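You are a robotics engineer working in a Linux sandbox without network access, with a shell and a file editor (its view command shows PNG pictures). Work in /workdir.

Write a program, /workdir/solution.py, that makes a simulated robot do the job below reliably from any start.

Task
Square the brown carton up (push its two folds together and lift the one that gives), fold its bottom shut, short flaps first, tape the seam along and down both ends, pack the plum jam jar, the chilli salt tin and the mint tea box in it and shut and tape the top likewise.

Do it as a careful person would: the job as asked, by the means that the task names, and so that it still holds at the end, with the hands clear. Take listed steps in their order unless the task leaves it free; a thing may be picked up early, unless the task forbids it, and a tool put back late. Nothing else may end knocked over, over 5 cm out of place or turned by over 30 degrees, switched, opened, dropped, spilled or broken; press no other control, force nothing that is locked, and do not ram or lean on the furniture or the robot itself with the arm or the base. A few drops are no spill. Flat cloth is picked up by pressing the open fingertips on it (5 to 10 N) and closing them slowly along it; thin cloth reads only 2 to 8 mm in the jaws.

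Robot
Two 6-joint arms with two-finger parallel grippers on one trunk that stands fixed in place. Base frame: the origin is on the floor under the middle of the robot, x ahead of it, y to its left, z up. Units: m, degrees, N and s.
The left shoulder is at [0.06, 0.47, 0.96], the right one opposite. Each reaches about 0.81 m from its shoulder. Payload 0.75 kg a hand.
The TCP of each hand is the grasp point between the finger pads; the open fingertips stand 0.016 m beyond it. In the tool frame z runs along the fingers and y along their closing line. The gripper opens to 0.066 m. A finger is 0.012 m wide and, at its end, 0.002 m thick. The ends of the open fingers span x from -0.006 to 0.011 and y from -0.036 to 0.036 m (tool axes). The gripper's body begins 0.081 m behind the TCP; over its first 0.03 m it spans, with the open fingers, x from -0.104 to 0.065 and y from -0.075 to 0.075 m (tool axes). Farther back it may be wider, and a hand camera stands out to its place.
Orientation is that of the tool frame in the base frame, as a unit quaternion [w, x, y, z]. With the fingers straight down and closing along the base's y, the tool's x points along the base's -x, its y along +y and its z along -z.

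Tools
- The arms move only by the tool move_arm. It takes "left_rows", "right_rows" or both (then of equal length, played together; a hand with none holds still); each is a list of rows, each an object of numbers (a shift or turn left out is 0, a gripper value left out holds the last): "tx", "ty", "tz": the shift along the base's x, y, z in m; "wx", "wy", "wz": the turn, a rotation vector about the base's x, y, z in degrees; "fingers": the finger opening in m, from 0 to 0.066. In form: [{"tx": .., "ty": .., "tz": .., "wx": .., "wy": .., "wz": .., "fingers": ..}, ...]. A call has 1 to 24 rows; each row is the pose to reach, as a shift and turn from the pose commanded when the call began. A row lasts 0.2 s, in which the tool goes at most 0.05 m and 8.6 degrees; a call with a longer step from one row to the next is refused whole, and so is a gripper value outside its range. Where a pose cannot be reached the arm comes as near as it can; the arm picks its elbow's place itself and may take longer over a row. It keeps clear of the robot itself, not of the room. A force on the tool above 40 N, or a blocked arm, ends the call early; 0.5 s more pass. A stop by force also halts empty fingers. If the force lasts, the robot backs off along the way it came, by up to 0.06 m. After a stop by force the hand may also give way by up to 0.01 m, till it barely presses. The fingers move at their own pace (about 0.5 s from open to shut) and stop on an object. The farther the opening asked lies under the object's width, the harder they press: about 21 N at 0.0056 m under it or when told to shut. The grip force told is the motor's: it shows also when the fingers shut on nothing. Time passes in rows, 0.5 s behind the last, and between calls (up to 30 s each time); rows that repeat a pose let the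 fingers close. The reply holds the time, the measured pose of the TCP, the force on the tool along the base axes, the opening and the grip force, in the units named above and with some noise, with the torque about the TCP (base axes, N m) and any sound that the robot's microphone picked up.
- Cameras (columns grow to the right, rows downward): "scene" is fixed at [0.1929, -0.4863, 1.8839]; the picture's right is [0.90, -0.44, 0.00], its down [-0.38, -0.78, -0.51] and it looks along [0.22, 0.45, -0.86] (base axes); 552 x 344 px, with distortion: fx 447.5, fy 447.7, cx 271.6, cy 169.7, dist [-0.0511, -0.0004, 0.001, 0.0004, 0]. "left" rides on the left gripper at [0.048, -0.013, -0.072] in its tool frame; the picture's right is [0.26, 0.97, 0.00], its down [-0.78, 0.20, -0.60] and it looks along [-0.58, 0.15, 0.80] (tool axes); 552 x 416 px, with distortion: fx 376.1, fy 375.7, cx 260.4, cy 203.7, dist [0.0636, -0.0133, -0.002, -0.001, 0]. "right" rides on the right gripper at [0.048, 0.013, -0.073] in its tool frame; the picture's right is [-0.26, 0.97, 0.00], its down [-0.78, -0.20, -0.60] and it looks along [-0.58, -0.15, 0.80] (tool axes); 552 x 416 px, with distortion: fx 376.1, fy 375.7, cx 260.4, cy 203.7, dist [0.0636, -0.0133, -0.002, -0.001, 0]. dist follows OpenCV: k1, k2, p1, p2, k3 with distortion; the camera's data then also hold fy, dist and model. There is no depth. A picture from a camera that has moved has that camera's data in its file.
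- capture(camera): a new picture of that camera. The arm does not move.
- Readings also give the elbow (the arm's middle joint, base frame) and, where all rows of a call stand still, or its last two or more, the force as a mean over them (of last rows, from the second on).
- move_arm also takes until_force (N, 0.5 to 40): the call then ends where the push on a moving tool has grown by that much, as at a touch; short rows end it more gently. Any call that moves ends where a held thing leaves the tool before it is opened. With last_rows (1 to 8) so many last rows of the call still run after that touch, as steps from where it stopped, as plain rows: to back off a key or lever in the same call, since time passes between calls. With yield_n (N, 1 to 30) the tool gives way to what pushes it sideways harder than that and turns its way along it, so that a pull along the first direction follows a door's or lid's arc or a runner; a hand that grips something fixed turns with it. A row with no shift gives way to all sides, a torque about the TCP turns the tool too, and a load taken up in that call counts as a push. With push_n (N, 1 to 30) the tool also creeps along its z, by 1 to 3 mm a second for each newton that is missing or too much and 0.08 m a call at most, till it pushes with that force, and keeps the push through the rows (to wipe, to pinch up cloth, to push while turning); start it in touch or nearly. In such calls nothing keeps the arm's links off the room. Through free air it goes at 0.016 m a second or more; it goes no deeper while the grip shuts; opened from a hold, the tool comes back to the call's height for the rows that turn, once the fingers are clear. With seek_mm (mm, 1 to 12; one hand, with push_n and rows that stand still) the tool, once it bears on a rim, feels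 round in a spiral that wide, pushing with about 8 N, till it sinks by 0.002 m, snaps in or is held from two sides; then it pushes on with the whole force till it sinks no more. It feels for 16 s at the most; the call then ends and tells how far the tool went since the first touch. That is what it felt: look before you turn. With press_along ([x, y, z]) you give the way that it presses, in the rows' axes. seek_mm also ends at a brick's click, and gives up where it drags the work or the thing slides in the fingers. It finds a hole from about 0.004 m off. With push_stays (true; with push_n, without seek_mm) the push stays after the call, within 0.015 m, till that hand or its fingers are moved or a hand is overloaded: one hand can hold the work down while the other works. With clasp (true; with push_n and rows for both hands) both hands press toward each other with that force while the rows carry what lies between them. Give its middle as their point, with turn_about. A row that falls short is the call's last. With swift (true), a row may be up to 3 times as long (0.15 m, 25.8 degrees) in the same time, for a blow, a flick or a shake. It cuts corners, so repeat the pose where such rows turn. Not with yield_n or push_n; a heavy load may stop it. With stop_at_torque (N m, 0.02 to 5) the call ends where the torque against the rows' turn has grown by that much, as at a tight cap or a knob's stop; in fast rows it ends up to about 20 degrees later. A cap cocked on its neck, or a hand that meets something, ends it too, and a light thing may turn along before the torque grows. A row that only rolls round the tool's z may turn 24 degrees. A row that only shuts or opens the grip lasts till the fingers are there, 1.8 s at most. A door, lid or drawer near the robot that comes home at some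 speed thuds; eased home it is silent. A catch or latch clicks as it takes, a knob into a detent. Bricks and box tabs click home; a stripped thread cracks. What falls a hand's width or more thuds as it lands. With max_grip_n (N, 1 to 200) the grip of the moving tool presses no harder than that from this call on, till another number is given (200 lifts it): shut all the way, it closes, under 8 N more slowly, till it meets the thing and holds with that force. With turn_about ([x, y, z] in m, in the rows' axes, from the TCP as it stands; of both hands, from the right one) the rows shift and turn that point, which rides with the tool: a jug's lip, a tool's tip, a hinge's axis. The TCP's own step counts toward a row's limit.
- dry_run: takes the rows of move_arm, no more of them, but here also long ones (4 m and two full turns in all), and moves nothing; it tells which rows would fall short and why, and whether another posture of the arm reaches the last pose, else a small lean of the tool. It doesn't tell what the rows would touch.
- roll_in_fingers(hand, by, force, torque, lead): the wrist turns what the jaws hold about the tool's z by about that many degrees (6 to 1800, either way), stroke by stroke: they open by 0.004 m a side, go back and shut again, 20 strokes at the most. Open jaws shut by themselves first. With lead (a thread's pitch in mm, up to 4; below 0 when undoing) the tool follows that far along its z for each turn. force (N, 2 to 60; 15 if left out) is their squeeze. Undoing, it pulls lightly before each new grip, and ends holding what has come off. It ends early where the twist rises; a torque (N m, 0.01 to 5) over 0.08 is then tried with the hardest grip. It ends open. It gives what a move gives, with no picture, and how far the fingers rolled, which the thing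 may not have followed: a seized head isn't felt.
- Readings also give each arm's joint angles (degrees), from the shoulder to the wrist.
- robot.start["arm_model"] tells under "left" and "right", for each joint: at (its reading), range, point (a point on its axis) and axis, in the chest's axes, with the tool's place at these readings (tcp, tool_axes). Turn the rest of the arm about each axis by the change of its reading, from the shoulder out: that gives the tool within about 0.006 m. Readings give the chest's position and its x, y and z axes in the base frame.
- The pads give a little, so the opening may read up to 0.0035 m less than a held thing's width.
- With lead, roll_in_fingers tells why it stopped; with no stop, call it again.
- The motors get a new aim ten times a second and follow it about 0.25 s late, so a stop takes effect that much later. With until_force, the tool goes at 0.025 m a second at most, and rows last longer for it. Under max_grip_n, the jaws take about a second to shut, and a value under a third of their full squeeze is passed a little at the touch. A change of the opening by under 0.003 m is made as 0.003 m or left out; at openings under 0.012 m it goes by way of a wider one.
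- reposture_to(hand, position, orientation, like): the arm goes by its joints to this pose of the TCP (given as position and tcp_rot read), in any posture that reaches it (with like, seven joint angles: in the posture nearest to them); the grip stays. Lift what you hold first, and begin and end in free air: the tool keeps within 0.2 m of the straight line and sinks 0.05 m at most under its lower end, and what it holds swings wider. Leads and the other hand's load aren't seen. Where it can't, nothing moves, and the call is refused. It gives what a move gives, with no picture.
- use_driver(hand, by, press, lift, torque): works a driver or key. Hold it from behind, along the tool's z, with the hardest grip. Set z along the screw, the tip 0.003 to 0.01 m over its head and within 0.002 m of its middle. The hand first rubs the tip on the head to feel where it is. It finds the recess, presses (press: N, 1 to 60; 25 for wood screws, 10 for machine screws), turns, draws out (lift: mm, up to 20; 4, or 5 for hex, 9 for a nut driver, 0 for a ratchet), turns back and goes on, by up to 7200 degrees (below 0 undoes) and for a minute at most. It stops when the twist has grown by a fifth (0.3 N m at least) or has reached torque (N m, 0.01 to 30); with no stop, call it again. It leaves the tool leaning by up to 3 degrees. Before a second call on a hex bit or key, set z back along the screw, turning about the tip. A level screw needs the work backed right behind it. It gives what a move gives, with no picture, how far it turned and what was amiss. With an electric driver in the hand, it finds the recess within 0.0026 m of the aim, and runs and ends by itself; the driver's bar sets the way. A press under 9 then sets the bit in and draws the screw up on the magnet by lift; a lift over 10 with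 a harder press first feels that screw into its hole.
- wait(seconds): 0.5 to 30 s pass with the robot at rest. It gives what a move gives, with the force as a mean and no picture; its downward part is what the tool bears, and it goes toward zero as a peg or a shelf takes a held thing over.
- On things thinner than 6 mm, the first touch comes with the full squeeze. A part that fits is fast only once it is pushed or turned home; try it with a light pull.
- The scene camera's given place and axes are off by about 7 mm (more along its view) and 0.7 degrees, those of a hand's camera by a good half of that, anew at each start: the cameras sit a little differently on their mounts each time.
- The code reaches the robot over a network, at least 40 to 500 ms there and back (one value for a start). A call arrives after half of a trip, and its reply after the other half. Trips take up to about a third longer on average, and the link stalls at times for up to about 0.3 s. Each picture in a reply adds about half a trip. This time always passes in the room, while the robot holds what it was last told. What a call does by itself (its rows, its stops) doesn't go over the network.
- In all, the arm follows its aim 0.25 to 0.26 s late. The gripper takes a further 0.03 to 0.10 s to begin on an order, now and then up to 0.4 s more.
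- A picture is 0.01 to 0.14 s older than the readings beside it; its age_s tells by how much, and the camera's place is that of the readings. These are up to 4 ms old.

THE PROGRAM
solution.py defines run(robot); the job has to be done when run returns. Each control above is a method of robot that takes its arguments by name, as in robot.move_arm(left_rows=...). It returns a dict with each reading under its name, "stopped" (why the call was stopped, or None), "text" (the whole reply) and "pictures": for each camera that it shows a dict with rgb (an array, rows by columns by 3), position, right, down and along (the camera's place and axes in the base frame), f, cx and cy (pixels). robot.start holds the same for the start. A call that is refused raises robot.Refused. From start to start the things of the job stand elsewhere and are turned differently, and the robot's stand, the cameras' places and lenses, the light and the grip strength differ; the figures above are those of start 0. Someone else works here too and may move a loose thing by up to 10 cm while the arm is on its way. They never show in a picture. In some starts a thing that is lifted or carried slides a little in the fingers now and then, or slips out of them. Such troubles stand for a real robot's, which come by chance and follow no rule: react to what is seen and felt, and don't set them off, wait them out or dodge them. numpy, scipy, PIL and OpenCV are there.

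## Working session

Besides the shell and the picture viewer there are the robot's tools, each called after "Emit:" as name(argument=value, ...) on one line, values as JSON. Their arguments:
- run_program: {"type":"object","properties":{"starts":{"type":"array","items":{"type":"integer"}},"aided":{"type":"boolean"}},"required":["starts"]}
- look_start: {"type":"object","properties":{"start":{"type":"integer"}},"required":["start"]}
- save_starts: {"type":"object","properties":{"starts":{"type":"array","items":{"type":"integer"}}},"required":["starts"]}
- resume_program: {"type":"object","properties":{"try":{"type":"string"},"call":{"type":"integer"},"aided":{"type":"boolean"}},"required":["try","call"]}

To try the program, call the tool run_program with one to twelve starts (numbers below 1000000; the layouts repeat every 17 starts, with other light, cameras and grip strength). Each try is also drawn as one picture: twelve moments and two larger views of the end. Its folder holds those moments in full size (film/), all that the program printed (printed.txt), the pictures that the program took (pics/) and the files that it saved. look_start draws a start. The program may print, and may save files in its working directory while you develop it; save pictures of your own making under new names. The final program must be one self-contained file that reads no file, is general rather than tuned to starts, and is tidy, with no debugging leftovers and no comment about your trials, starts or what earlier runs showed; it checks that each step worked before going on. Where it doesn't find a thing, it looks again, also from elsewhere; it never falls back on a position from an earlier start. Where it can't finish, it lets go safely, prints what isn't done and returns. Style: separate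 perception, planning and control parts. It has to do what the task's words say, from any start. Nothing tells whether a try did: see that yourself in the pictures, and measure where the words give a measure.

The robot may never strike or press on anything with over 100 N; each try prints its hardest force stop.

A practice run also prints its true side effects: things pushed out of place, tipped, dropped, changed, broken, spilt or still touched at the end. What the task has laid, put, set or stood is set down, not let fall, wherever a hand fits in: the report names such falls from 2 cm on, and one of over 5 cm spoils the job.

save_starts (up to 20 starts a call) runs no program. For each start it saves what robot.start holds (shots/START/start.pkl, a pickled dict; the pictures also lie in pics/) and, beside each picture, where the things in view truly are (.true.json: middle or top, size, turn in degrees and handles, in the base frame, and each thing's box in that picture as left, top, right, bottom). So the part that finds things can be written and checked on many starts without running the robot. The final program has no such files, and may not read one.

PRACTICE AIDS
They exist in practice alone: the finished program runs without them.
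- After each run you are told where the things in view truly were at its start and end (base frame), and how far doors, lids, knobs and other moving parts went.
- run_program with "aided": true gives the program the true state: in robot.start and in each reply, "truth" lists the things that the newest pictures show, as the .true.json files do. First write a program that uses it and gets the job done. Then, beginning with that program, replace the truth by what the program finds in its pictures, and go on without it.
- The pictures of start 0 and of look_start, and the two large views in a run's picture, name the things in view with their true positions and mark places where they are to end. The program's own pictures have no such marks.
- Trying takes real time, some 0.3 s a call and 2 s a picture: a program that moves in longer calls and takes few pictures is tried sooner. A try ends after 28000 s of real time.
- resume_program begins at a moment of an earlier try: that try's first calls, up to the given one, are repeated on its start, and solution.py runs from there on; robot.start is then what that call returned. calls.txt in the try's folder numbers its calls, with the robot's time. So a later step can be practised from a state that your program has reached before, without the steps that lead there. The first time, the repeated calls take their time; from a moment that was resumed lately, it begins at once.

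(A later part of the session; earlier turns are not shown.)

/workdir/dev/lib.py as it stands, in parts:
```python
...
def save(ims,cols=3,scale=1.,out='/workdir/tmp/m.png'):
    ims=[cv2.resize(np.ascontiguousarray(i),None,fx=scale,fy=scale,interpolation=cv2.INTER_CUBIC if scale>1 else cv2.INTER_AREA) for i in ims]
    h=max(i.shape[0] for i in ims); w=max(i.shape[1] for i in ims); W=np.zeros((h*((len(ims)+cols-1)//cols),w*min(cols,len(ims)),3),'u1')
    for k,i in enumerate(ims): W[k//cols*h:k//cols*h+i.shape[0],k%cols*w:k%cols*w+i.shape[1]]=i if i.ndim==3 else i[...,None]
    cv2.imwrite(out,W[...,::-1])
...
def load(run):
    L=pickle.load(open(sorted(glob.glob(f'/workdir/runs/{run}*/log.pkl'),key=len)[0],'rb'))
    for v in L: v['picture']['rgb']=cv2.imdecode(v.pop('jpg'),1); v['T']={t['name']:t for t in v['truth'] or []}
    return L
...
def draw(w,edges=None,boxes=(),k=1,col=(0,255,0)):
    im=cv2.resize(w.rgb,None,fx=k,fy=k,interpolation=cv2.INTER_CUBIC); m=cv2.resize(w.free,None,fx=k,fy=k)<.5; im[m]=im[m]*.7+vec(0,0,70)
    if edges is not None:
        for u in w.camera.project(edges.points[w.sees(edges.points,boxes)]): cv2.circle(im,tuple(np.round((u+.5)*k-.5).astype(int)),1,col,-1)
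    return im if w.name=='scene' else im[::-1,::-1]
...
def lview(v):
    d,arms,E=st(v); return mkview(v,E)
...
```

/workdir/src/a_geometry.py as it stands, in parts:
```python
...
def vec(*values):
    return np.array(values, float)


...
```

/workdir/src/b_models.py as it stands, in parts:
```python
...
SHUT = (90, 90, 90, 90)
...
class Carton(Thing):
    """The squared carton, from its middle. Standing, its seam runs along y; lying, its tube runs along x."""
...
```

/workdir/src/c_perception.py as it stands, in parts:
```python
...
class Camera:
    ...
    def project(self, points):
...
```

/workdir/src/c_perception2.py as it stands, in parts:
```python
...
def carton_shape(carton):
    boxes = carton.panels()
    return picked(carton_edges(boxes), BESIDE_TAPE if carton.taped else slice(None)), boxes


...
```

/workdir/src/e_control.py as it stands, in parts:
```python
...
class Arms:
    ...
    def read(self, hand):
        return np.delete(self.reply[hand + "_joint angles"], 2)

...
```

```bash
cd /workdir && grep "= carton pics 8[0-9]" runs/083_start10/dev.txt | cut -c1-200; cat > tmp/t8.py <<'E'
exec(open('dev/lib.py').read())
L=load('083_start10')
true=Carton(vec(.381,.015,.7905),-43.1,'upright',-2,(0,0,1,1),SHUT); false=Carton(vec(.346,-.018,.7905),-46.8,'upright',-5,(-8,-3,-1,0),SHUT)
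ims=[]
for c in (true,false):
    for i in (88,89,90):
        v=lview(L[i]); e,b=carton_shape(c)
        if v.name=='scene':
            u=v.camera.project(true.centre).astype(int); im=draw(v,e,b,3)[3*u[1]-208:3*u[1]+208,3*u[0]-276:3*u[0]+276]
        else: im=draw(v,e,b)
        ims.append(im)
save(ims,3,.8)
E
python tmp/t8.py
```

```text
  = carton pics 82.. shares [0.8] cpu 0.7 found [382 45 864] -49.8 bot 2 [90 90 90 90] true [378 46 864] -49.7 bot 2 [90 93 90 90] 
  = carton pics 85.. shares [0.68, 0.43] cpu 1.4 found [386 14 790] -43.0 upr -2 [0 -2 1 1] true [381 15 790] -43.1 upr -2 [-0 0 1 1] 
  = carton pics 88.. shares [0.59, 0.65] cpu 1.7 found [346 -18 790] -46.8 upr -5 [-8 -3 -1 0] true [381 15 790] -43.1 upr -2 [-0 0 1 1] BAD
```

```bash
cd /workdir; ls; wc -l src/*.py; cat dev/mk.sh; cat dev/ed.py; ls tries 2>/dev/null | tail -5
```

```text
dev
pics
runs
shots
solution.py
src
start0
tmp
   175 src/a_geometry.py
   167 src/b_models.py
   313 src/c_perception.py
   223 src/c_perception2.py
   162 src/d_planning.py
   308 src/d_planning2.py
   180 src/e_control.py
   750 src/f_job.py
  2278 total
#!/bin/bash
# mk.sh final | mk.sh dev [extra python text]
cd /workdir; cat src/[a-f]_*.py > solution.py
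if [ "$1" = dev ]; then cat dev/harness.py >> solution.py; echo "$2" >> solution.py; fi
python -c "compile(open('solution.py').read(),'s','exec')"
def sub(path, a, b, count=1):
    s=open(path).read(); assert a in s, (path, a[:60]); open(path,'w').write(s.replace(a,b,count))
def cut(path, a, b, new):
    s=open(path).read(); i=s.index(a); j=s.index(b,i); open(path,'w').write(s[:i]+new+s[j:])
A,B,C1,C,D1,D,E_,F=['/workdir/src/'+n+'.py' for n in 'a_geometry b_models c_perception c_perception2 d_planning d_planning2 e_control f_job'.split()]
H='/workdir/dev/harness.py'
```

```bash
cd /workdir; cat src/f_job.py
```

```text
# ======================================================================================
# The job
# ======================================================================================

SURE = 0.5                              # share of its edges that confirms a thing
NEARBY, ANYWHERE = 0.02, 0.12           # how far from its last place a thing is looked for
VANTAGES = (0 * Z, -0.14 * X, 0.17 * Y, -0.17 * Y)      # where a hand looks for it, from that place
UNTAPED = {"near end": 3, "near half": 5, "far half": 5, "far end": 3}      # spots of the tape's path without tape


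def require(condition, otherwise):
    if not condition:
        raise Trouble(otherwise)


class Bench:
    """Keeps track of the things on the table, and brings the hands to them."""

    def __init__(self, robot):
        self.arms = Arms(robot)
        self.eyes = Eyes(robot, self.arms)
        self.cartons = []               # what the carton may be like, the likeliest first
        self.gun, self.gun_home, self.hold = None, None, None
        self.gun_fell = False
        self.things = {}                # those that still stand outside

    @property
    def carton(self):
        return self.cartons[0]

    def expect(self, carton):
        self.cartons = [carton, self.carton]

    def obstacles(self, but=None):
        if self.gun is None:
            return [CLUTTER, leaflet_zone()]
        things = [self.carton, *self.things.values()] + ([] if self.hold else [self.gun])
        return [leaflet_zone(self.gun_home)] + [box for thing in things if thing is not but for box in thing.boxes()]

    def travel(self, targets, but=None):
        self.arms.travel(targets, self.obstacles(but))

    def step_aside(self, *hands):
        self.travel({hand: ASIDE for hand in hands})

    def locate(self, name, find, guesses, hands, spare):
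        """Looks near the guesses and widely round them; then again, with a spare hand from several places."""
        vantages = [guesses[0].centre + shift for shift in VANTAGES if spare]
        while True:
            views = self.eyes.views(hands)
            found, share = best_fit(find(views, guess, NEARBY) for guess in guesses)
            if share < SURE + 0.1:
                found, share = best_fit([(found, share)] + [find(views, guess, ANYWHERE) for guess in guesses])
            if share > SURE:
                return found
            require(vantages, f"the {name} is not to be seen")
            if len(vantages) == len(VANTAGES):
                self.step_aside(*spare)
            hands = spare[:1]
            with suppress(OutOfReach):
                self.travel({hands[0]: overlooking(hands[0], vantages.pop(0))})

    def see_carton(self, hands=(LEFT, RIGHT), spare=()):
        carton = self.locate("carton", find_carton, self.cartons, hands, spare)
        self.cartons = [carton if carton.attitude == "flat" else replace(carton, play=np.minimum(carton.play, 8))]

    def see_gun(self, hands=(LEFT,), spare=(LEFT,)):
        def find(views, gun, radius):
            if radius == NEARBY and not self.gun_fell:
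                return find_gun(views, gun, radius, 14)
            return best_fit(find_gun(views, replace(gun, flipped=side), 0.3, 180) for side in {False, self.gun_fell})

        self.gun = self.locate("tape gun", find, [self.gun], hands, spare)

    def see_thing(self, item, hands=(RIGHT,)):
        self.things[item] = self.locate(item.name, find_standing, [self.things[item]], hands, (RIGHT,))

    def approach(self, hover, look):
        """Goes to the poses that hover() gives and looks from there, till the thing is where they expect it."""
        for _ in range(4):
            self.travel(hover())
            look()
            if all(np.linalg.norm(reachable(hand, pose).p - self.arms.goal(hand).p) < 0.015
                   for hand, pose in hover().items()):
                return
        raise Trouble("a thing does not stay where it is")

    def approach_carton(self, hover):
        attitude = self.carton.attitude

        def look():
            self.see_carton()
            require(self.carton.attitude == attitude, "the carton does not lie as it did")

        self.approach(lambda: hover(self.carton), look)

    def survey(self):
        """Finds all things, and learns the errors of the arms and cameras from views of the flat carton."""
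        self.gun = None
        self.travel(both(lambda hand: PARKED))
        for hand in SIDE:
            self.arms.reposture(hand, PARKED)
        flat, share = find_flat([self.eyes.view(SCENE)])
        if share < SURE:
            self.travel({LEFT: overlooking(LEFT, vec(0.4, 0.05, TABLE))})
            flat, share = find_flat(self.eyes.views([LEFT]))
        require(share > SURE, "the flat carton is not to be seen")
        views = []
        for hand in SIDE:
            for q in calibration_postures(hand, flat):
                self.travel({hand: q})
                views.append(self.eyes.view(hand))
            self.travel({hand: PARKED})
        scene = self.eyes.view(SCENE)
        again, share = fit_pose([scene], flat_shape, flat)
        require(share > SURE and np.linalg.norm(again.centre - flat.centre) < 0.003, "the carton has been moved")
        self.eyes.errors, flat = calibrate(scene, views, again)
        for hand in SIDE:
            self.arms.set_errors(hand, self.eyes.errors[hand][6:12], self.eyes.errors[hand][12:] / 1000)
        self.cartons = [flat]
        self.things = {item: self.locate(item.name, lambda views, thing, _: find_standing(views, thing, 0.33),
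                                         [Standing(vec(0.45, -0.27, TRAY + item.height), 0, item)], (), (RIGHT,))
                       for item in ITEMS}
        self.gun = self.locate("tape gun", lambda views, gun, _: find_gun(views, gun, 0.28, 60),
                               [Gun(vec(0.58, 0.32, GUN_HEIGHT), 0)], (), (LEFT,))


class Job(Bench):
    """The steps of the job. Each looks first at what is left to do, so that it can be tried again."""

    def __init__(self, robot):
        super().__init__(robot)
        self.slots, self.carried = None, None
        self.bare = None                # how many spots in each part of the tape's path lack tape

    # ---- The tape gun ----

    def grip_handle(self, grasp):
        """Takes the gun's handle in a grip so light that the gun can swing in it."""
        arms = self.arms
        arms.move(LEFT, shifted(grasp, 0.045 * Z))
        arms.settle(LEFT)
        arms.move(LEFT, grasp, speed=0.012)
        arms.settle(LEFT)
        arms.grip([LEFT], 0.0, max_grip_n=13)
        require(0.016 < arms.width(LEFT) < 0.028, "the fingers have missed the tape gun's handle")

    def release_handle(self, place):
        self.arms.grip([LEFT], 0.05)
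        self.gun, self.hold = place, None
        self.arms.shift({LEFT: 0.05 * Z}, speed=0.012)

    def take_gun(self):
        """Lifts the gun, which swings down till its handle rests against the hand."""
        arms = self.arms
        self.approach(lambda: {LEFT: gun_hover(gun_grasp(self.gun))}, self.see_gun)
        self.gun_home = self.gun_home or self.gun
        self.grip_handle(gun_grasp(self.gun))
        self.set_hold(HANGING)
        arms.shift({LEFT: 0.165 * Z}, speed=0.01)
        arms.grip([LEFT], 0.0, max_grip_n=200)
        require(arms.width(LEFT) > 0.016, "the tape gun has left the hand")

    def set_hold(self, hold):
        self.hold = hold
        self.arms.carry(LEFT, gun_load(hold))

    def put_gun(self, place):
        """Lays the gun down nose first; it swings back in the fingers as the handle sinks."""
        arms, skew = self.arms, wrap(heading(gun_grasp(place).R[:, 0]) - place.yaw)
        middle = place.point(*GUN_MIDDLE)
        place = Gun(middle + rz(skew) @ (place.centre - middle), place.yaw + skew)
        end = gun_grasp(place)._replace(opening=0.0)
        self.travel({LEFT: shifted(end, place.axes @ vec(0.02, 0, 0.16))})
        arms.move(LEFT, shifted(end, place.axes @ vec(0.02, 0, 0.11)))
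        arms.settle(LEFT)
        arms.move(LEFT, shifted(end, place.axes @ vec(0.008, 0, 0.05)), speed=0.008)
        arms.carry(LEFT, NO_LOAD._replace(weight=2.0))
        arms.move(LEFT, end, speed=0.006)
        arms.carry(LEFT, NO_LOAD)
        arms.move(LEFT, end)
        self.release_handle(place)
        arms.move(LEFT, gun_hover(gun_grasp(place)))
        self.see_gun()

    def recover_gun(self):
        """Lifts the fallen gun by the end of its handle till it dangles, and lays it out the right way up."""
        def overlook():
            return {LEFT: overlooking(LEFT, self.gun.point(*GUN_MIDDLE))}

        arms = self.arms
        self.see_gun(())
        self.approach(overlook, self.see_gun)
        grasp, laying = relaying(self.gun, self.obstacles(but=self.gun))
        self.travel({LEFT: shifted(grasp, 0.1 * Z)})
        self.grip_handle(grasp)
        arms.carry(LEFT, DANGLING)
        arms.shift({LEFT: 0.3 * Z}, speed=0.015)
        self.travel({LEFT: laying[0]}, but=self.gun)
        arms.carry(LEFT, NO_LOAD._replace(weight=2.0))
        arms.move(LEFT, *laying, speed=0.012)
        arms.carry(LEFT, NO_LOAD)
        self.release_handle(GUN_REST)
        self.approach(overlook, self.see_gun)
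        require(not self.gun.flipped, "the tape gun lies upside down")
        self.gun_fell = False

    # ---- Squaring the carton up and standing it bottom up ----

    def lay_out(self):
        """Drags the flat carton to where there is room to square it."""
        arms = self.arms
        for _ in range(5):
            place, crowded = squaring_place(self.carton, self.gun, self.things.values())
            if crowded and np.linalg.norm(self.gun.centre - GUN_REST.centre) > 0.03:
                self.take_gun()
                self.put_gun(GUN_REST)
                continue
            if (np.abs(self.carton.centre - place.centre) < (0.009, 0.015, 1)).all() and abs(wrap(self.carton.yaw)) < 4.5:
                return
            self.approach_carton(lambda flat: raised(dragging(drag_stroke(flat, place))[0], 0.05))
            stroke = drag_stroke(self.carton, place)
            steps, press = dragging(stroke), both(lambda hand: -4 * Z)
            arms.follow([raised(steps[0], 0.008)])
            arms.follow(steps[:1], speed=0.005, push=press)
            self.expect(stroke[-1])
            arms.follow(steps[1:], speed=0.01, push=press)
            arms.shift(both(lambda hand: 0.005 * Z))
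            arms.shift(both(lambda hand: 0.05 * Z))
            self.see_carton(spare=(LEFT, RIGHT))
        raise Trouble("the flat carton does not follow the fingers")

    def feel_table(self, flat):
        """Sets both hands' fingertips on the table beside the flat carton, which tells their true height."""
        arms = self.arms
        step = {LEFT: pinning(flat, 0.018, 0.001), RIGHT: shifted(hooking(flat, 2), flat.axes @ vec(0, -0.016, -0.001))}
        arms.follow([raised(step, 0.014)])
        arms.settle(LEFT, RIGHT)
        arms.follow([step], speed=0.005, push=both(lambda hand: -5.5 * Z))
        for hand in SIDE:
            arms.arm[hand].base = arms.arm[hand].base + arms.lack(hand)[2] * Z
        arms.follow([{LEFT: pinning(flat, 0.012, 0.0075), RIGHT: step[RIGHT]}], speed=0.005)
        arms.settle(LEFT)

    def pin(self, flat):
        """Slides the left fingertips against the upper layer's edge and presses the lower layer down."""
        arms = self.arms
        for height in (0.0075, 0.009, 0.006):
            arms.move(LEFT, pinning(flat, 0.012, height), speed=0.005)
            arms.settle(LEFT)
            arms.move(LEFT, pinning(flat, -0.003, height), speed=0.004)
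            arms.move(LEFT, pinning(flat, -0.003, 0.0045), push=-8.3 * Z)
            if abs(arms.lack(LEFT)[2]) < 0.002:
                return
            arms.move(LEFT, pinning(flat, -0.003, 0.014))
        raise Trouble("the left fingertips find no hold on the flat carton's lower layer")

    def square_up(self):
        arms = self.arms
        self.see_carton((), (LEFT, RIGHT))
        if self.carton.attitude == "flat":
            self.lay_out()
            self.approach_carton(lambda flat: raised({LEFT: pinning(flat, 0.018, 0), RIGHT: hooking(flat, 2)}, 0.06))
            flat = self.carton
            require(abs(flat.centre[0] - SQUARING_X) < 0.025 and abs(flat.yaw) < 10, "the flat carton has been moved")
            self.feel_table(flat)
            self.pin(flat)
            arms.move(RIGHT, hooking(flat, 2), speed=0.004, push=hook_push(flat, 0))
            flat = replace(flat, centre=flat.centre - arms.lack(RIGHT)[1] * Y)
            self.expect(opened(flat, 90))
            for start, end in zip((2, 8, 15, 30, 60), (8, 15, 30, 60, 90)):
                arms.move(RIGHT, *(hooking(flat, angle) for angle in np.linspace(start, end, 4)),
                          speed=0.007, push=hook_push(flat, end))
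            arms.move(RIGHT, *(hooking(flat, angle) for angle in np.linspace(90, 135, 8)), speed=0.01, push=vec(0, 1, -3))
            arms.wait(13)
            arms.shift({LEFT: 0.005 * Z})
            arms.move(LEFT, pinning(flat, 0.016, 0.012), pinning(flat, 0.03, 0.08), speed=0.012)
            arms.move(RIGHT, *(hooking(flat, angle) for angle in np.linspace(135, 78, 8)), speed=0.012)
            arms.shift({RIGHT: vec(0, -0.02, 0.04)})
            self.see_carton(spare=(LEFT, RIGHT))
        require(self.carton.attitude == "lying" and abs(self.carton.shear) < 12, "the carton has not opened square")

    def stand_up(self):
        arms = self.arms
        self.see_carton(spare=(LEFT, RIGHT))
        if self.carton.attitude == "lying":
            self.centre_carton()
            self.approach_carton(lambda carton: pinching(carton, 0, 0.05, 0.04))
            arms.follow([pinching(self.carton, 0, 0.05)], speed=0.015)
            arms.grip(SIDE, 0.0, max_grip_n=200)
            steps, stood = standing_up(self.carton)
            self.expect(stood)
            arms.follow(steps, speed=0.025)
            arms.follow([pinching(stood, 90, 0.0)], speed=0.008)
            arms.grip(SIDE, 0.04)
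            arms.follow([pinching_from_above(stood, 0.04), raised(pinching_from_above(stood, 0.04), 0.04)])
            self.see_carton(spare=(LEFT, RIGHT))
        require(self.carton.attitude == "bottom up", "the carton does not stand")
        self.bring_to_work()

    def bring_to_work(self):
        """Carries the standing carton by its upright flaps to the work place."""
        arms = self.arms
        self.approach_carton(lambda carton: raised(pinching_from_above(carton, 0.04), 0.04))
        arms.follow([pinching_from_above(self.carton, 0.04)], speed=0.015)
        arms.grip(SIDE, 0.0, max_grip_n=200)
        steps = spinning(self.carton)
        self.expect(moved_to(self.carton, WORK, 1, self.carton.centre[2]))
        arms.follow(steps, speed=0.02)
        arms.grip(SIDE, 0.04)
        arms.shift(both(lambda hand: 0.04 * Z))
        self.see_carton(spare=(LEFT, RIGHT))
< truncated lines 315-444 >
...hand.R @ self.hold.roller - self.carton.on_top(0, 0)) @ self.carton.axes

    def correct_roller(self, error):
        """Takes the roller to be farther across, along and up by that much than was thought."""
        shift = self.arms.goal(LEFT).R.T @ self.carton.axes @ error
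        self.set_hold(self.hold._replace(roller=self.hold.roller + shift))

    def see_roller(self):
        """Finds the seam, and the roller as it presses on the top, with the right camera. Tells whether it did."""
        view, (across, along, _) = self.eyes.view(RIGHT, [RIGHT]), self.roller()
        roller, share = find_roller(view, self.carton.on_top(across, along, ROLLER), self.arms.pose(LEFT).R @ self.hold.axes)
        seen, sure = find_seam(view, self.carton)
        if min(share - 0.15, sure) < SURE:
            return False
        self.correct_roller(((roller - seen.centre) @ seen.axes[:, 0] - self.roller(self.arms.goal(LEFT))[0]) * X)
        return True

    def aim_roller(self):
        """Sets the roller down lightly beside the seam, to feel and see how the gun hangs."""
        self.travel({LEFT: rolling(self.hold, self.carton, -0.075, 0.05, 0, -0.057)})
        self.roll([(-0.07, 0.024, 0)], across=-0.057, speed=0.012)
        self.roll([(-0.067, ROLLER, 0)], 0, 5.5, -0.057)
        for along, across in ((-0.063, -0.057), (-0.058, -0.066), (-0.054, -0.05)):
            self.correct_roller((self.roller()[2] - ROLLER) * -Z)
            self.roll([(along, ROLLER, 0)], 0, 5.5, across)
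            if self.see_roller():
                return
        raise Trouble("the roller is not to be seen by the seam")

    def lay(self, part, start, stations, ahead, down):
        """Rolls through stations; if no tape is heard to unwind, again, harder and a little to each side."""
        self.arms.heard = ""
        for harder, across in ((1, 0), (1.2, 0.007), (1.2, -0.007)):
            if start or across:
                self.roll([start or stations[0]], 0, 0 if start else 3, across, 0.012)
            self.roll(stations[:1], ahead * harder, down * harder, across)
            self.roll(stations[1:], ahead * harder, down * harder, across)
            if "rip" in self.arms.heard or not self.bare[part]:
                self.correct_roller(-across * X)
                return True
        return False

    def tape_near_end(self):
        """Sticks the tape's end to the near wall and takes the roller round the edge."""
        self.roll([(-0.07, 0.03, 0)], across=self.roller()[0], speed=0.012)
        self.roll([(-0.145, 0.03, 0), (-0.14, -0.04, 0)], speed=0.025)
        self.correct_roller(0.005 * X)          # a push on this wall turns the gun aside in the fingers
        self.lay("near end", (-0.134, -0.05, 0), [(-WALL, -0.05, 0), (-WALL, -0.008, 0)], 8.5, -0.5)
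        self.roll([(-WALL, 0.0, 0)], 3, -1)
        self.roll([(-0.122, 0.025, 0)])
        stuck = self.lay("near half", (-0.097, 0.025, 0), [(-0.097, ROLLER, 0), (-0.068, ROLLER, 0)], 0, 9)
        require(stuck or self.carton.taped, "the tape does not stick to the top")
        self.correct_roller((self.roller()[2] - ROLLER) * -Z)
        self.cartons = [replace(self.carton, taped=True)]

    def tape_seam(self):
        """The right fingers make way for the roller, and come back behind it."""
        arms = self.arms
        arms.shift({RIGHT: 0.008 * Z})
        arms.move(RIGHT, barring(self.carton, -0.014, 0.025, 0.03), barring(self.carton, -0.025, 0.018, 0.065), speed=0.02)
        self.see_roller()
        arms.move(RIGHT, barring(self.carton, -0.04, 0.045, 0.07))
        self.lay("near half", None, [(-0.068, ROLLER, 0), (0, ROLLER, 10)], 0, 9)
        self.lay("far half", None, [(0, ROLLER, 10), (0.075, ROLLER, 22), (0.09, ROLLER, 28)], 0, 9)
        arms.move(RIGHT, barring(self.carton, -0.025, 0.02, -0.018), speed=0.025)
        arms.move(RIGHT, barring(self.carton, -0.025, 0, -0.018), speed=0.008, push=-17 * Z)

    def tape_far_end(self):
        """Rolls round the far edge and down the wall, then tips the blade onto the tape."""
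        self.roll([(0.102, ROLLER, 35)], 0, 10)
        self.roll([(0.112, ROLLER, 42)], 0, 5)
        self.roll([(0.122, 0.006, 50), (0.126, -0.007, 58)], 0, 1.3)
        self.roll([(WALL, -0.008, 60)], -8.5, 0)
        pried = float(np.clip(WALL - self.roller()[1], 0, 0.016))       # the wall turns the gun in the fingers

        def height(wanted, lean):
            return wanted + 1.7 * pried * sind(lean)

        self.lay("far end", None, [(WALL, min(height(-0.024, 60), -0.008), 60), (WALL, height(-0.057, 60), 60)], -8.5, 0)
        self.arms.heard = ""
        for lean in (48, 41, 35, 29, 23):
            self.roll([(WALL - pried, height(-0.054, lean), lean)], -4.2, 0.5, turn=3)
            if "snap" in self.arms.heard:
                break
        self.roll([(0.15, -0.04, 35)], speed=0.008)
        self.roll([(0.165, 0.04, 30)], speed=0.015)

    def see_shut(self, spare=()):
        """Looks at the carton, whose long flaps may have sprung open if they were shut."""
        if min(self.carton.upper) > 80:
            self.cartons = [self.carton, replace(self.carton, upper=(90, 90, 38, 38), play=(0, 0, 40, 40), taped=False)]
        self.see_carton(spare=spare)

    def lacking_tape(self):
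        """Looks at the carton from both ends, and names the parts of the seam that want tape."""
        self.travel(both(lambda hand: inspecting(hand, self.carton)))
        self.see_shut()
        self.bare = find_bare(self.eyes.views(SIDE), self.carton) if self.carton.taped else UNTAPED
        return [part for part, spots in self.bare.items() if spots]

    def close(self, shut, gun_place):
        """Shuts the upper flaps and tapes them, as far as that is still to do."""
        self.see_shut(spare=(LEFT, RIGHT))
        self.centre_carton()
        if self.carton.taped and not self.lacking_tape():
            return
        if self.carton.taped:
            self.approach_carton(lambda carton: {RIGHT: barring(carton, height=0.04)})
            self.press_bar(self.carton)
        else:
            self.bare = UNTAPED
            shut()
        self.take_gun()
        self.aim_roller()
        self.tape_near_end()
        self.tape_seam()
        self.tape_far_end()
        self.arms.shift({RIGHT: 0.008 * Z})
        self.arms.shift({RIGHT: 0.06 * Z})
        self.put_gun(gun_place or self.gun_home)
        lacking = self.lacking_tape()
        require(not lacking, "tape is lacking at the " + " and the ".join(lacking))

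    def close_bottom(self):
        self.close(self.shut_bottom, GUN_REST)

    def close_top(self):
        self.close(self.shut_top, None)

    # ---- Turning over and packing ----

    def turn_over(self):
        arms = self.arms
        self.see_carton(spare=(LEFT, RIGHT))
        if self.carton.attitude == "bottom up":
            self.centre_carton()
            self.step_aside(RIGHT)
            middle, yaw, _, slope = turning_over(self.carton)[0]
            hover = clasping(middle + 0.13 * Z, yaw, 0, slope, 0.04)
            arms.reposture(RIGHT, arms.posture(RIGHT, hover[RIGHT], flipped=True))
            self.travel({LEFT: hover[LEFT]})
            self.see_carton()
            stages = turning_over(self.carton)
            arms.follow([clasping(*stages[0], 0.016)])
            arms.settle(LEFT, RIGHT)
            self.expect(replace(PACKING, shear=-self.carton.shear, play=(8, 8, 8, 8)))
            for stage in stages:
                arms.follow([clasping(*stage, 0.001)], speed=0.008, turn=5,
                            push=both(lambda hand: -7 * SIDE[hand] * rz(stage[1]) @ Y))
            middle, yaw, turned, slope = stages[-1]
            arms.follow([clasping(middle, yaw, turned, slope, 0.012)], speed=0.005)
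            arms.follow([clasping(middle + 0.065 * Z, yaw, turned, -25, 0.025),
                         clasping(middle + 0.17 * Z, yaw, turned, -30, 0.05)])
            arms.reposture(RIGHT, ASIDE)
            self.see_carton(spare=(LEFT, RIGHT))
        require(self.carton.attitude == "upright", "the carton has not turned over")

    def spread_flaps(self):
        """Bends the top flaps outwards, to make room for the hand."""
        arms = self.arms
        self.centre_carton()
        for walls in (SHORT_FLAP, LONG_FLAP):
            self.approach_carton(lambda carton: raised(spreading(carton, walls, 17), 0.06))
            carton = self.carton
            arms.follow([spreading(carton, walls, 17)])
            bent_out = np.isin(range(4), list(walls.values()))
            self.cartons = [replace(carton, upper=tuple(np.where(bent_out, -24, carton.upper)), play=tuple(4 + 20 * bent_out))]
            arms.follow([spreading(carton, walls, angle) for angle in np.linspace(0, -65, 5)], speed=0.01)
            arms.follow([spreading(carton, walls, angle) for angle in np.linspace(-40, 0, 4)], speed=0.015)
            arms.shift(both(lambda hand: 0.06 * Z))
        self.step_aside(LEFT, RIGHT)
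        self.see_carton((), (LEFT, RIGHT))
        require(max(self.carton.upper) < -8, "the top flaps do not stay spread")

    def pick(self, item):
        arms = self.arms

        def grasp():
            thing = self.things[item]
            return thing_grasp(thing, self.slots[item].tilt, self.obstacles(but=thing))

        self.approach(lambda: {RIGHT: drawn_back(grasp().pose, 0.118 - item.height)}, lambda: self.see_thing(item))
        taken = grasp()
        arms.move(RIGHT, shifted(taken.pose, 0.035 * Z))
        arms.settle(RIGHT)
        arms.move(RIGHT, taken.pose, speed=0.012)
        arms.grip([RIGHT], 0.0, max_grip_n=item.grip)
        require(0.044 < arms.width(RIGHT) < 0.056, f"the fingers have missed the {item.name}")
        self.carried = taken
        arms.carry(RIGHT, thing_load(self.things.pop(item), taken.pose))
        arms.shift({RIGHT: 0.08 * Z}, speed=0.015)

    def set_down(self, place):
        """Stands the carried thing at a place below the hand."""
        arms, pose = self.arms, setting(self.carried, place)
        arms.move(RIGHT, shifted(pose, 0.075 * Z), speed=0.025)
        arms.settle(RIGHT)
        arms.move(RIGHT, shifted(pose, 0.012 * Z), speed=0.012)
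        arms.carry(RIGHT, NO_LOAD)
        arms.move(RIGHT, shifted(pose, -0.001 * Z), speed=0.005)
        arms.grip([RIGHT], OPEN)
        self.things[place.item], self.carried = place, None
        arms.move(RIGHT, shifted(arms.goal(RIGHT), 0.03 * Z), drawn_back(arms.goal(RIGHT), 0.058), speed=0.015)

    def pack(self, item):
        def slot():
            return in_slot(self.carton, item, self.slots[item])

        def packed():
            return np.linalg.norm((self.things[item].centre - slot().centre)[:2]) < 0.014

        self.slots = self.slots or share_slots(self.things.values())
        self.see_carton((), (RIGHT,))
        self.centre_carton()
        self.see_thing(item, ())
        if not packed():
            self.pick(item)
            self.approach(lambda: {RIGHT: shifted(setting(self.carried, slot()), 0.17 * Z)},
                          lambda: self.see_carton((RIGHT,)))
            self.set_down(slot())
            self.see_thing(item)
            require(packed(), f"the {item.name} does not stand in its place in the carton")
            self.arms.shift({RIGHT: 0.11 * Z})
        del self.things[item]

    def return_gun(self):
        middle = self.gun.point(*GUN_MIDDLE) - self.gun_home.point(*GUN_MIDDLE)
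        if np.linalg.norm(middle) > 0.04 or abs(wrap(self.gun.yaw - self.gun_home.yaw)) > 26:
            self.take_gun()
            self.put_gun(self.gun_home)

    def finish(self):
        self.travel(both(lambda hand: PARKED))

    def steps(self):
        return [("finding the things", self.survey),
                ("squaring the carton up", self.square_up),
                ("standing it bottom up", self.stand_up),
                ("shutting and taping its bottom", self.close_bottom),
                ("turning it over", self.turn_over),
                ("spreading its top flaps", self.spread_flaps),
                *((f"packing the {item.name}", lambda item=item: self.pack(item)) for item in ITEMS),
                ("shutting and taping its top", self.close_top),
                ("putting the tape gun back", self.return_gun),
                ("taking the hands away", self.finish)]

    def note_losses(self):
        """Takes what has left a hand to lie beneath it."""
        arms = self.arms
        if self.carried and arms.width(RIGHT) < 0.04:
            thing, self.carried = self.carried.thing, None
            self.things[thing.item] = replace(thing, centre=vec(*arms.pose(RIGHT).p[:2], thing.centre[2]))
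        if arms.arm[LEFT].load.weight and arms.width(LEFT) < 0.014:
            self.gun, self.hold, self.gun_fell = Gun(vec(*arms.pose(LEFT).p[:2], GUN_HEIGHT), 0), None, True

    def let_go(self):
        """Takes the hands off the carton and clear of it, sets down what they hold and picks up a fallen gun."""
        arms = self.arms
        self.note_losses()
        laden = [hand for hand, load in ((LEFT, self.hold), (RIGHT, self.carried)) if load]
        free = [hand for hand in SIDE if hand not in laden]
        for hand in free:
            arms.carry(hand, NO_LOAD)
        gripping = [hand for hand in free if 0.001 < arms.width(hand) < 0.06]
        if gripping:
            arms.follow([{hand: arms.goal(hand)._replace(opening=min(OPEN, arms.width(hand) + 0.03)) for hand in gripping}])
        with suppress(OutOfReach):
            arms.shift(both(lambda hand: 0.01 * Z if hand in laden else -0.06 * arms.goal(hand).R[:, 2]), speed=0.012)
        for hand in SIDE:
            if arms.pose(hand).p[2] < 1.0:
                arms.shift({hand: (1.0 - arms.pose(hand).p[2]) * Z}, speed=0.02)
        for hand in free:
            arms.reposture(hand, ASIDE)
        if self.hold:
            self.put_gun(GUN_REST)
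        if self.carried:
            self.travel({RIGHT: shifted(self.carried.pose._replace(opening=0.0), 0.1 * Z)})
            self.set_down(self.carried.thing)
        for hand in laden:
            arms.reposture(hand, ASIDE)
        if self.gun_fell:
            self.recover_gun()

    def succeeds(self, name, action):
        try:
            action()
        except (Trouble, self.arms.robot.Refused) as trouble:
            print(f"Trouble in {name}: {trouble}.")
            return False
        return True

    def attempt(self, name, step):
        """Tries a step, letting go after each failure. Tells whether it was done."""
        for _ in range(4):
            if self.succeeds(name, step):
                return True
            if not any(self.succeeds("letting go", self.let_go) for _ in range(3)):
                break
        return False


def run(robot):
    job = Job(robot)
    steps = job.steps()
    while steps and job.attempt(*steps[0]):
        steps.pop(0)
    print("Not done: " + "; ".join(name for name, _ in steps) + "." if steps else "The job is done.")
```

```bash
cd /workdir; sed -n 313,446p src/f_job.py
```

```text
        arms.shift(both(lambda hand: 0.04 * Z))
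        self.see_carton(spare=(LEFT, RIGHT))
        require(self.carton.attitude == "bottom up", "the carton has fallen over")

    def centre_carton(self):
        """Takes the squared carton to its work place between the fingertips, if it is not near enough."""
        arms = self.arms
        require(self.carton.attitude in PLACES, "the carton has fallen flat")
        if not strayed(self.carton):
            return
        self.approach_carton(lambda carton: raised(holding_ends(carton, 0.045), 0.03))
        carton, place = self.carton, PLACES[self.carton.attitude]
        arms.follow([holding_ends(carton, 0.012)], speed=0.02)
        arms.settle(LEFT, RIGHT)
        self.expect(moved_to(carton, place, 1, carton.centre[2]))
        for share, lift in ((0, 0), (0, 0.008), (0.25, 0.008), (0.5, 0.008), (0.75, 0.008), (1, 0.008), (1, 0)):
            moved = moved_to(carton, place, share, carton.centre[2] + lift)
            arms.follow([holding_ends(moved, 0)], speed=0.008, turn=4,
                        push=both(lambda hand: moved.axes @ Y * -7 * SIDE[hand]))
        arms.follow([holding_ends(self.carton, 0.012)], speed=0.005)
        arms.follow([raised(holding_ends(self.carton, 0.06), 0.06)])
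        self.see_carton(spare=(LEFT, RIGHT))
        require(not strayed(self.carton), "the carton is not at its work place")

    # ---- Folding ----

    def fold_short_bottom(self):
        """Folds the short flaps so far in that they spring back to about level."""
        arms = self.arms
        self.approach_carton(lambda carton: raised(overfolding(carton, 0, 0.025), 0.04))
        carton = self.carton
        arms.follow([overfolding(carton, 0, 0.014)])
        self.cartons = [replace(carton, upper=(88, 88, 0, 0), play=(40, 40, 8, 8))]
        arms.follow([overfolding(carton, angle) for angle in np.linspace(0, 170, 12)], speed=0.02)
        arms.wait(6)
        arms.follow([overfolding(carton, angle) for angle in np.linspace(170, 70, 6)], speed=0.02)
        arms.follow([raised(overfolding(carton, 50), 0.07)])
        self.see_carton(spare=(LEFT, RIGHT))
        require(min(self.carton.upper[:2]) > 65, "the short flaps do not stay down")

    def shut_bottom(self):
        """The right hand props the empty carton, low on the outer flap, while the left one folds the inner."""
        arms = self.arms
        if max(self.carton.upper[2:]) < 25 and min(self.carton.upper[:2]) < 65:
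            self.fold_short_bottom()

        def hover(carton):
            return {LEFT: before_long(carton, LEFT), RIGHT: propping(carton, 0, 0.024)}

        self.approach_carton(lambda carton: raised(hover(carton), 0.04))
        carton = self.carton
        arms.follow([hover(carton)])
        arms.settle(LEFT, RIGHT)
        self.cartons = [replace(carton, upper=(90, 90, 45, 45), play=(0, 0, 48, 48))]
        for inner, outer, prop in ((15, 3, 2.7), (30, 7, 3.4), (45, 11, 4.2), (60, 12, 4), (75, 10, 2)):
            inner = max(inner, rest_angle(carton, LEFT))
            arms.follow([{LEFT: folding_long(carton, LEFT, inner), RIGHT: propping(carton, outer)}], speed=0.01,
                        push={LEFT: flap_push(carton, LEFT, inner), RIGHT: carton.axes @ X * -prop})
        arms.follow([{LEFT: folding_long(carton, LEFT, 90, 0.055), RIGHT: propping(carton, 4, 0.012)}], speed=0.008,
                    push={LEFT: -13 * Z})
        self.fold_outer(carton)

    def shut_top(self):
        """The right hand holds the short flaps down till the inner long flap covers them."""
        arms = self.arms
        straddle = max(self.carton.upper[2:]) < 25
        if straddle:
            self.tuck_short_top()
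        carton = self.carton
        self.travel({LEFT: shifted(before_long(carton, LEFT), 0.03 * Z)})
        arms.move(LEFT, before_long(carton, LEFT))
        arms.settle(LEFT)
        arms.move(LEFT, *(folding_long(carton, LEFT, angle, np.interp(angle, [30, 60], [0.06, 0.04]))
                          for angle in np.linspace(rest_angle(carton, LEFT), 72, 9)), speed=0.012, push=-2 * Z)
        self.cartons = [replace(carton, upper=(90, 90, 50, carton.upper[OUTER]), play=(0, 0, 48, 48))]
        if straddle:
            arms.shift({RIGHT: carton.axes @ vec(0.012, -0.004, 0.04)}, speed=0.012)
            arms.move(RIGHT, shifted(arms.goal(RIGHT), carton.axes @ vec(0.04, -0.04, 0.075))._replace(opening=0.0))
        arms.move(LEFT, *(folding_long(carton, LEFT, angle, 0.052) for angle in (80, 90)), speed=0.012, push=-10 * Z)
        self.travel({RIGHT: shifted(before_long(carton, RIGHT), 0.05 * Z)})
        self.fold_outer(carton)

    def tuck_short_top(self):
        arms = self.arms

        def hover(carton):
            return tucking(carton, min(*carton.upper[:2], 40), 0.02)

        self.approach_carton(lambda carton: raised(hover(carton), 0.045))
        carton = self.carton
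        arms.follow([hover(carton)])
        arms.settle(LEFT, RIGHT)
        self.cartons = [replace(carton, upper=(60, 60, *carton.upper[2:]), play=(48, 48, 8, 8))]
        arms.follow([tucking(carton, angle) for angle in np.linspace(min(*carton.upper[:2], 40), 104, 10)],
                    speed=0.012, push=both(lambda hand: -2 * Z))
        arms.follow([{LEFT: tucking(carton, 104, radius=0.04, along=-0.005)[LEFT], RIGHT: straddling(carton, 0.004)}],
                    speed=0.008, push={LEFT: -6 * Z, RIGHT: -3 * Z})
        arms.move(RIGHT, straddling(carton, 0.014), speed=0.005, push=-9 * Z)
        arms.shift({LEFT: carton.axes @ vec(0, 0.03, 0.03)})
        arms.shift({LEFT: carton.axes @ vec(0, 0.04, 0.07)})

    def fold_outer(self, carton):
        """The left fingers pin the carton while the right ones fold the outer flap and take over both long flaps."""
        arms = self.arms
        arms.move(RIGHT, before_long(carton, RIGHT))
        for angle in np.linspace(rest_angle(carton, RIGHT), 68, 5)[1:]:
            arms.move(RIGHT, folding_long(carton, RIGHT, angle), speed=0.012, push=flap_push(carton, RIGHT, angle))
            require(np.linalg.norm(arms.lack(RIGHT)) < 0.024, "the outer flap does not give")
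        arms.move(RIGHT, barring(carton, height=0.018), speed=0.008, push=carton.axes @ vec(-4, 0, -7))
        arms.move(RIGHT, barring(carton), speed=0.008, push=-13 * Z)
        arms.shift({LEFT: 0.012 * Z})
        arms.shift({LEFT: carton.axes @ vec(-0.06, 0.03, 0.08)})
        self.press_bar(carton)
        self.see_carton((LEFT,))

    def press_bar(self, carton):
        self.arms.move(RIGHT, barring(carton), speed=0.008, push=-17 * Z)
        require(abs(self.arms.lack(RIGHT)[2]) < 0.012, "the long flaps do not go down")
        self.cartons = [replace(carton, upper=SHUT, play=(0, 0, 0, 0))]

    # ---- Taping ----

    def roll(self, stations, ahead=0.0, down=0.0, across=0.0, speed=0.006, turn=4):
        """Takes the roller through (along, height, lean) stations, pushing ahead and down with so many newtons."""
        self.arms.move(LEFT, *(rolling(self.hold, self.carton, *station, across) for station in stations),
                       push=self.carton.axes @ vec(0, ahead, -down), speed=speed, turn=turn)
        require(self.arms.width(LEFT) > 0.016, "the tape gun has left the hand")

    def roller(self, hand=None):
        """Where the roller is over the top: across the seam, along it and above it."""
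        hand = hand or self.arms.pose(LEFT)
        return (hand.p + hand.R @ self.hold.roller - self.carton.on_top(0, 0)) @ self.carton.axes

    def correct_roller(self, error):
```

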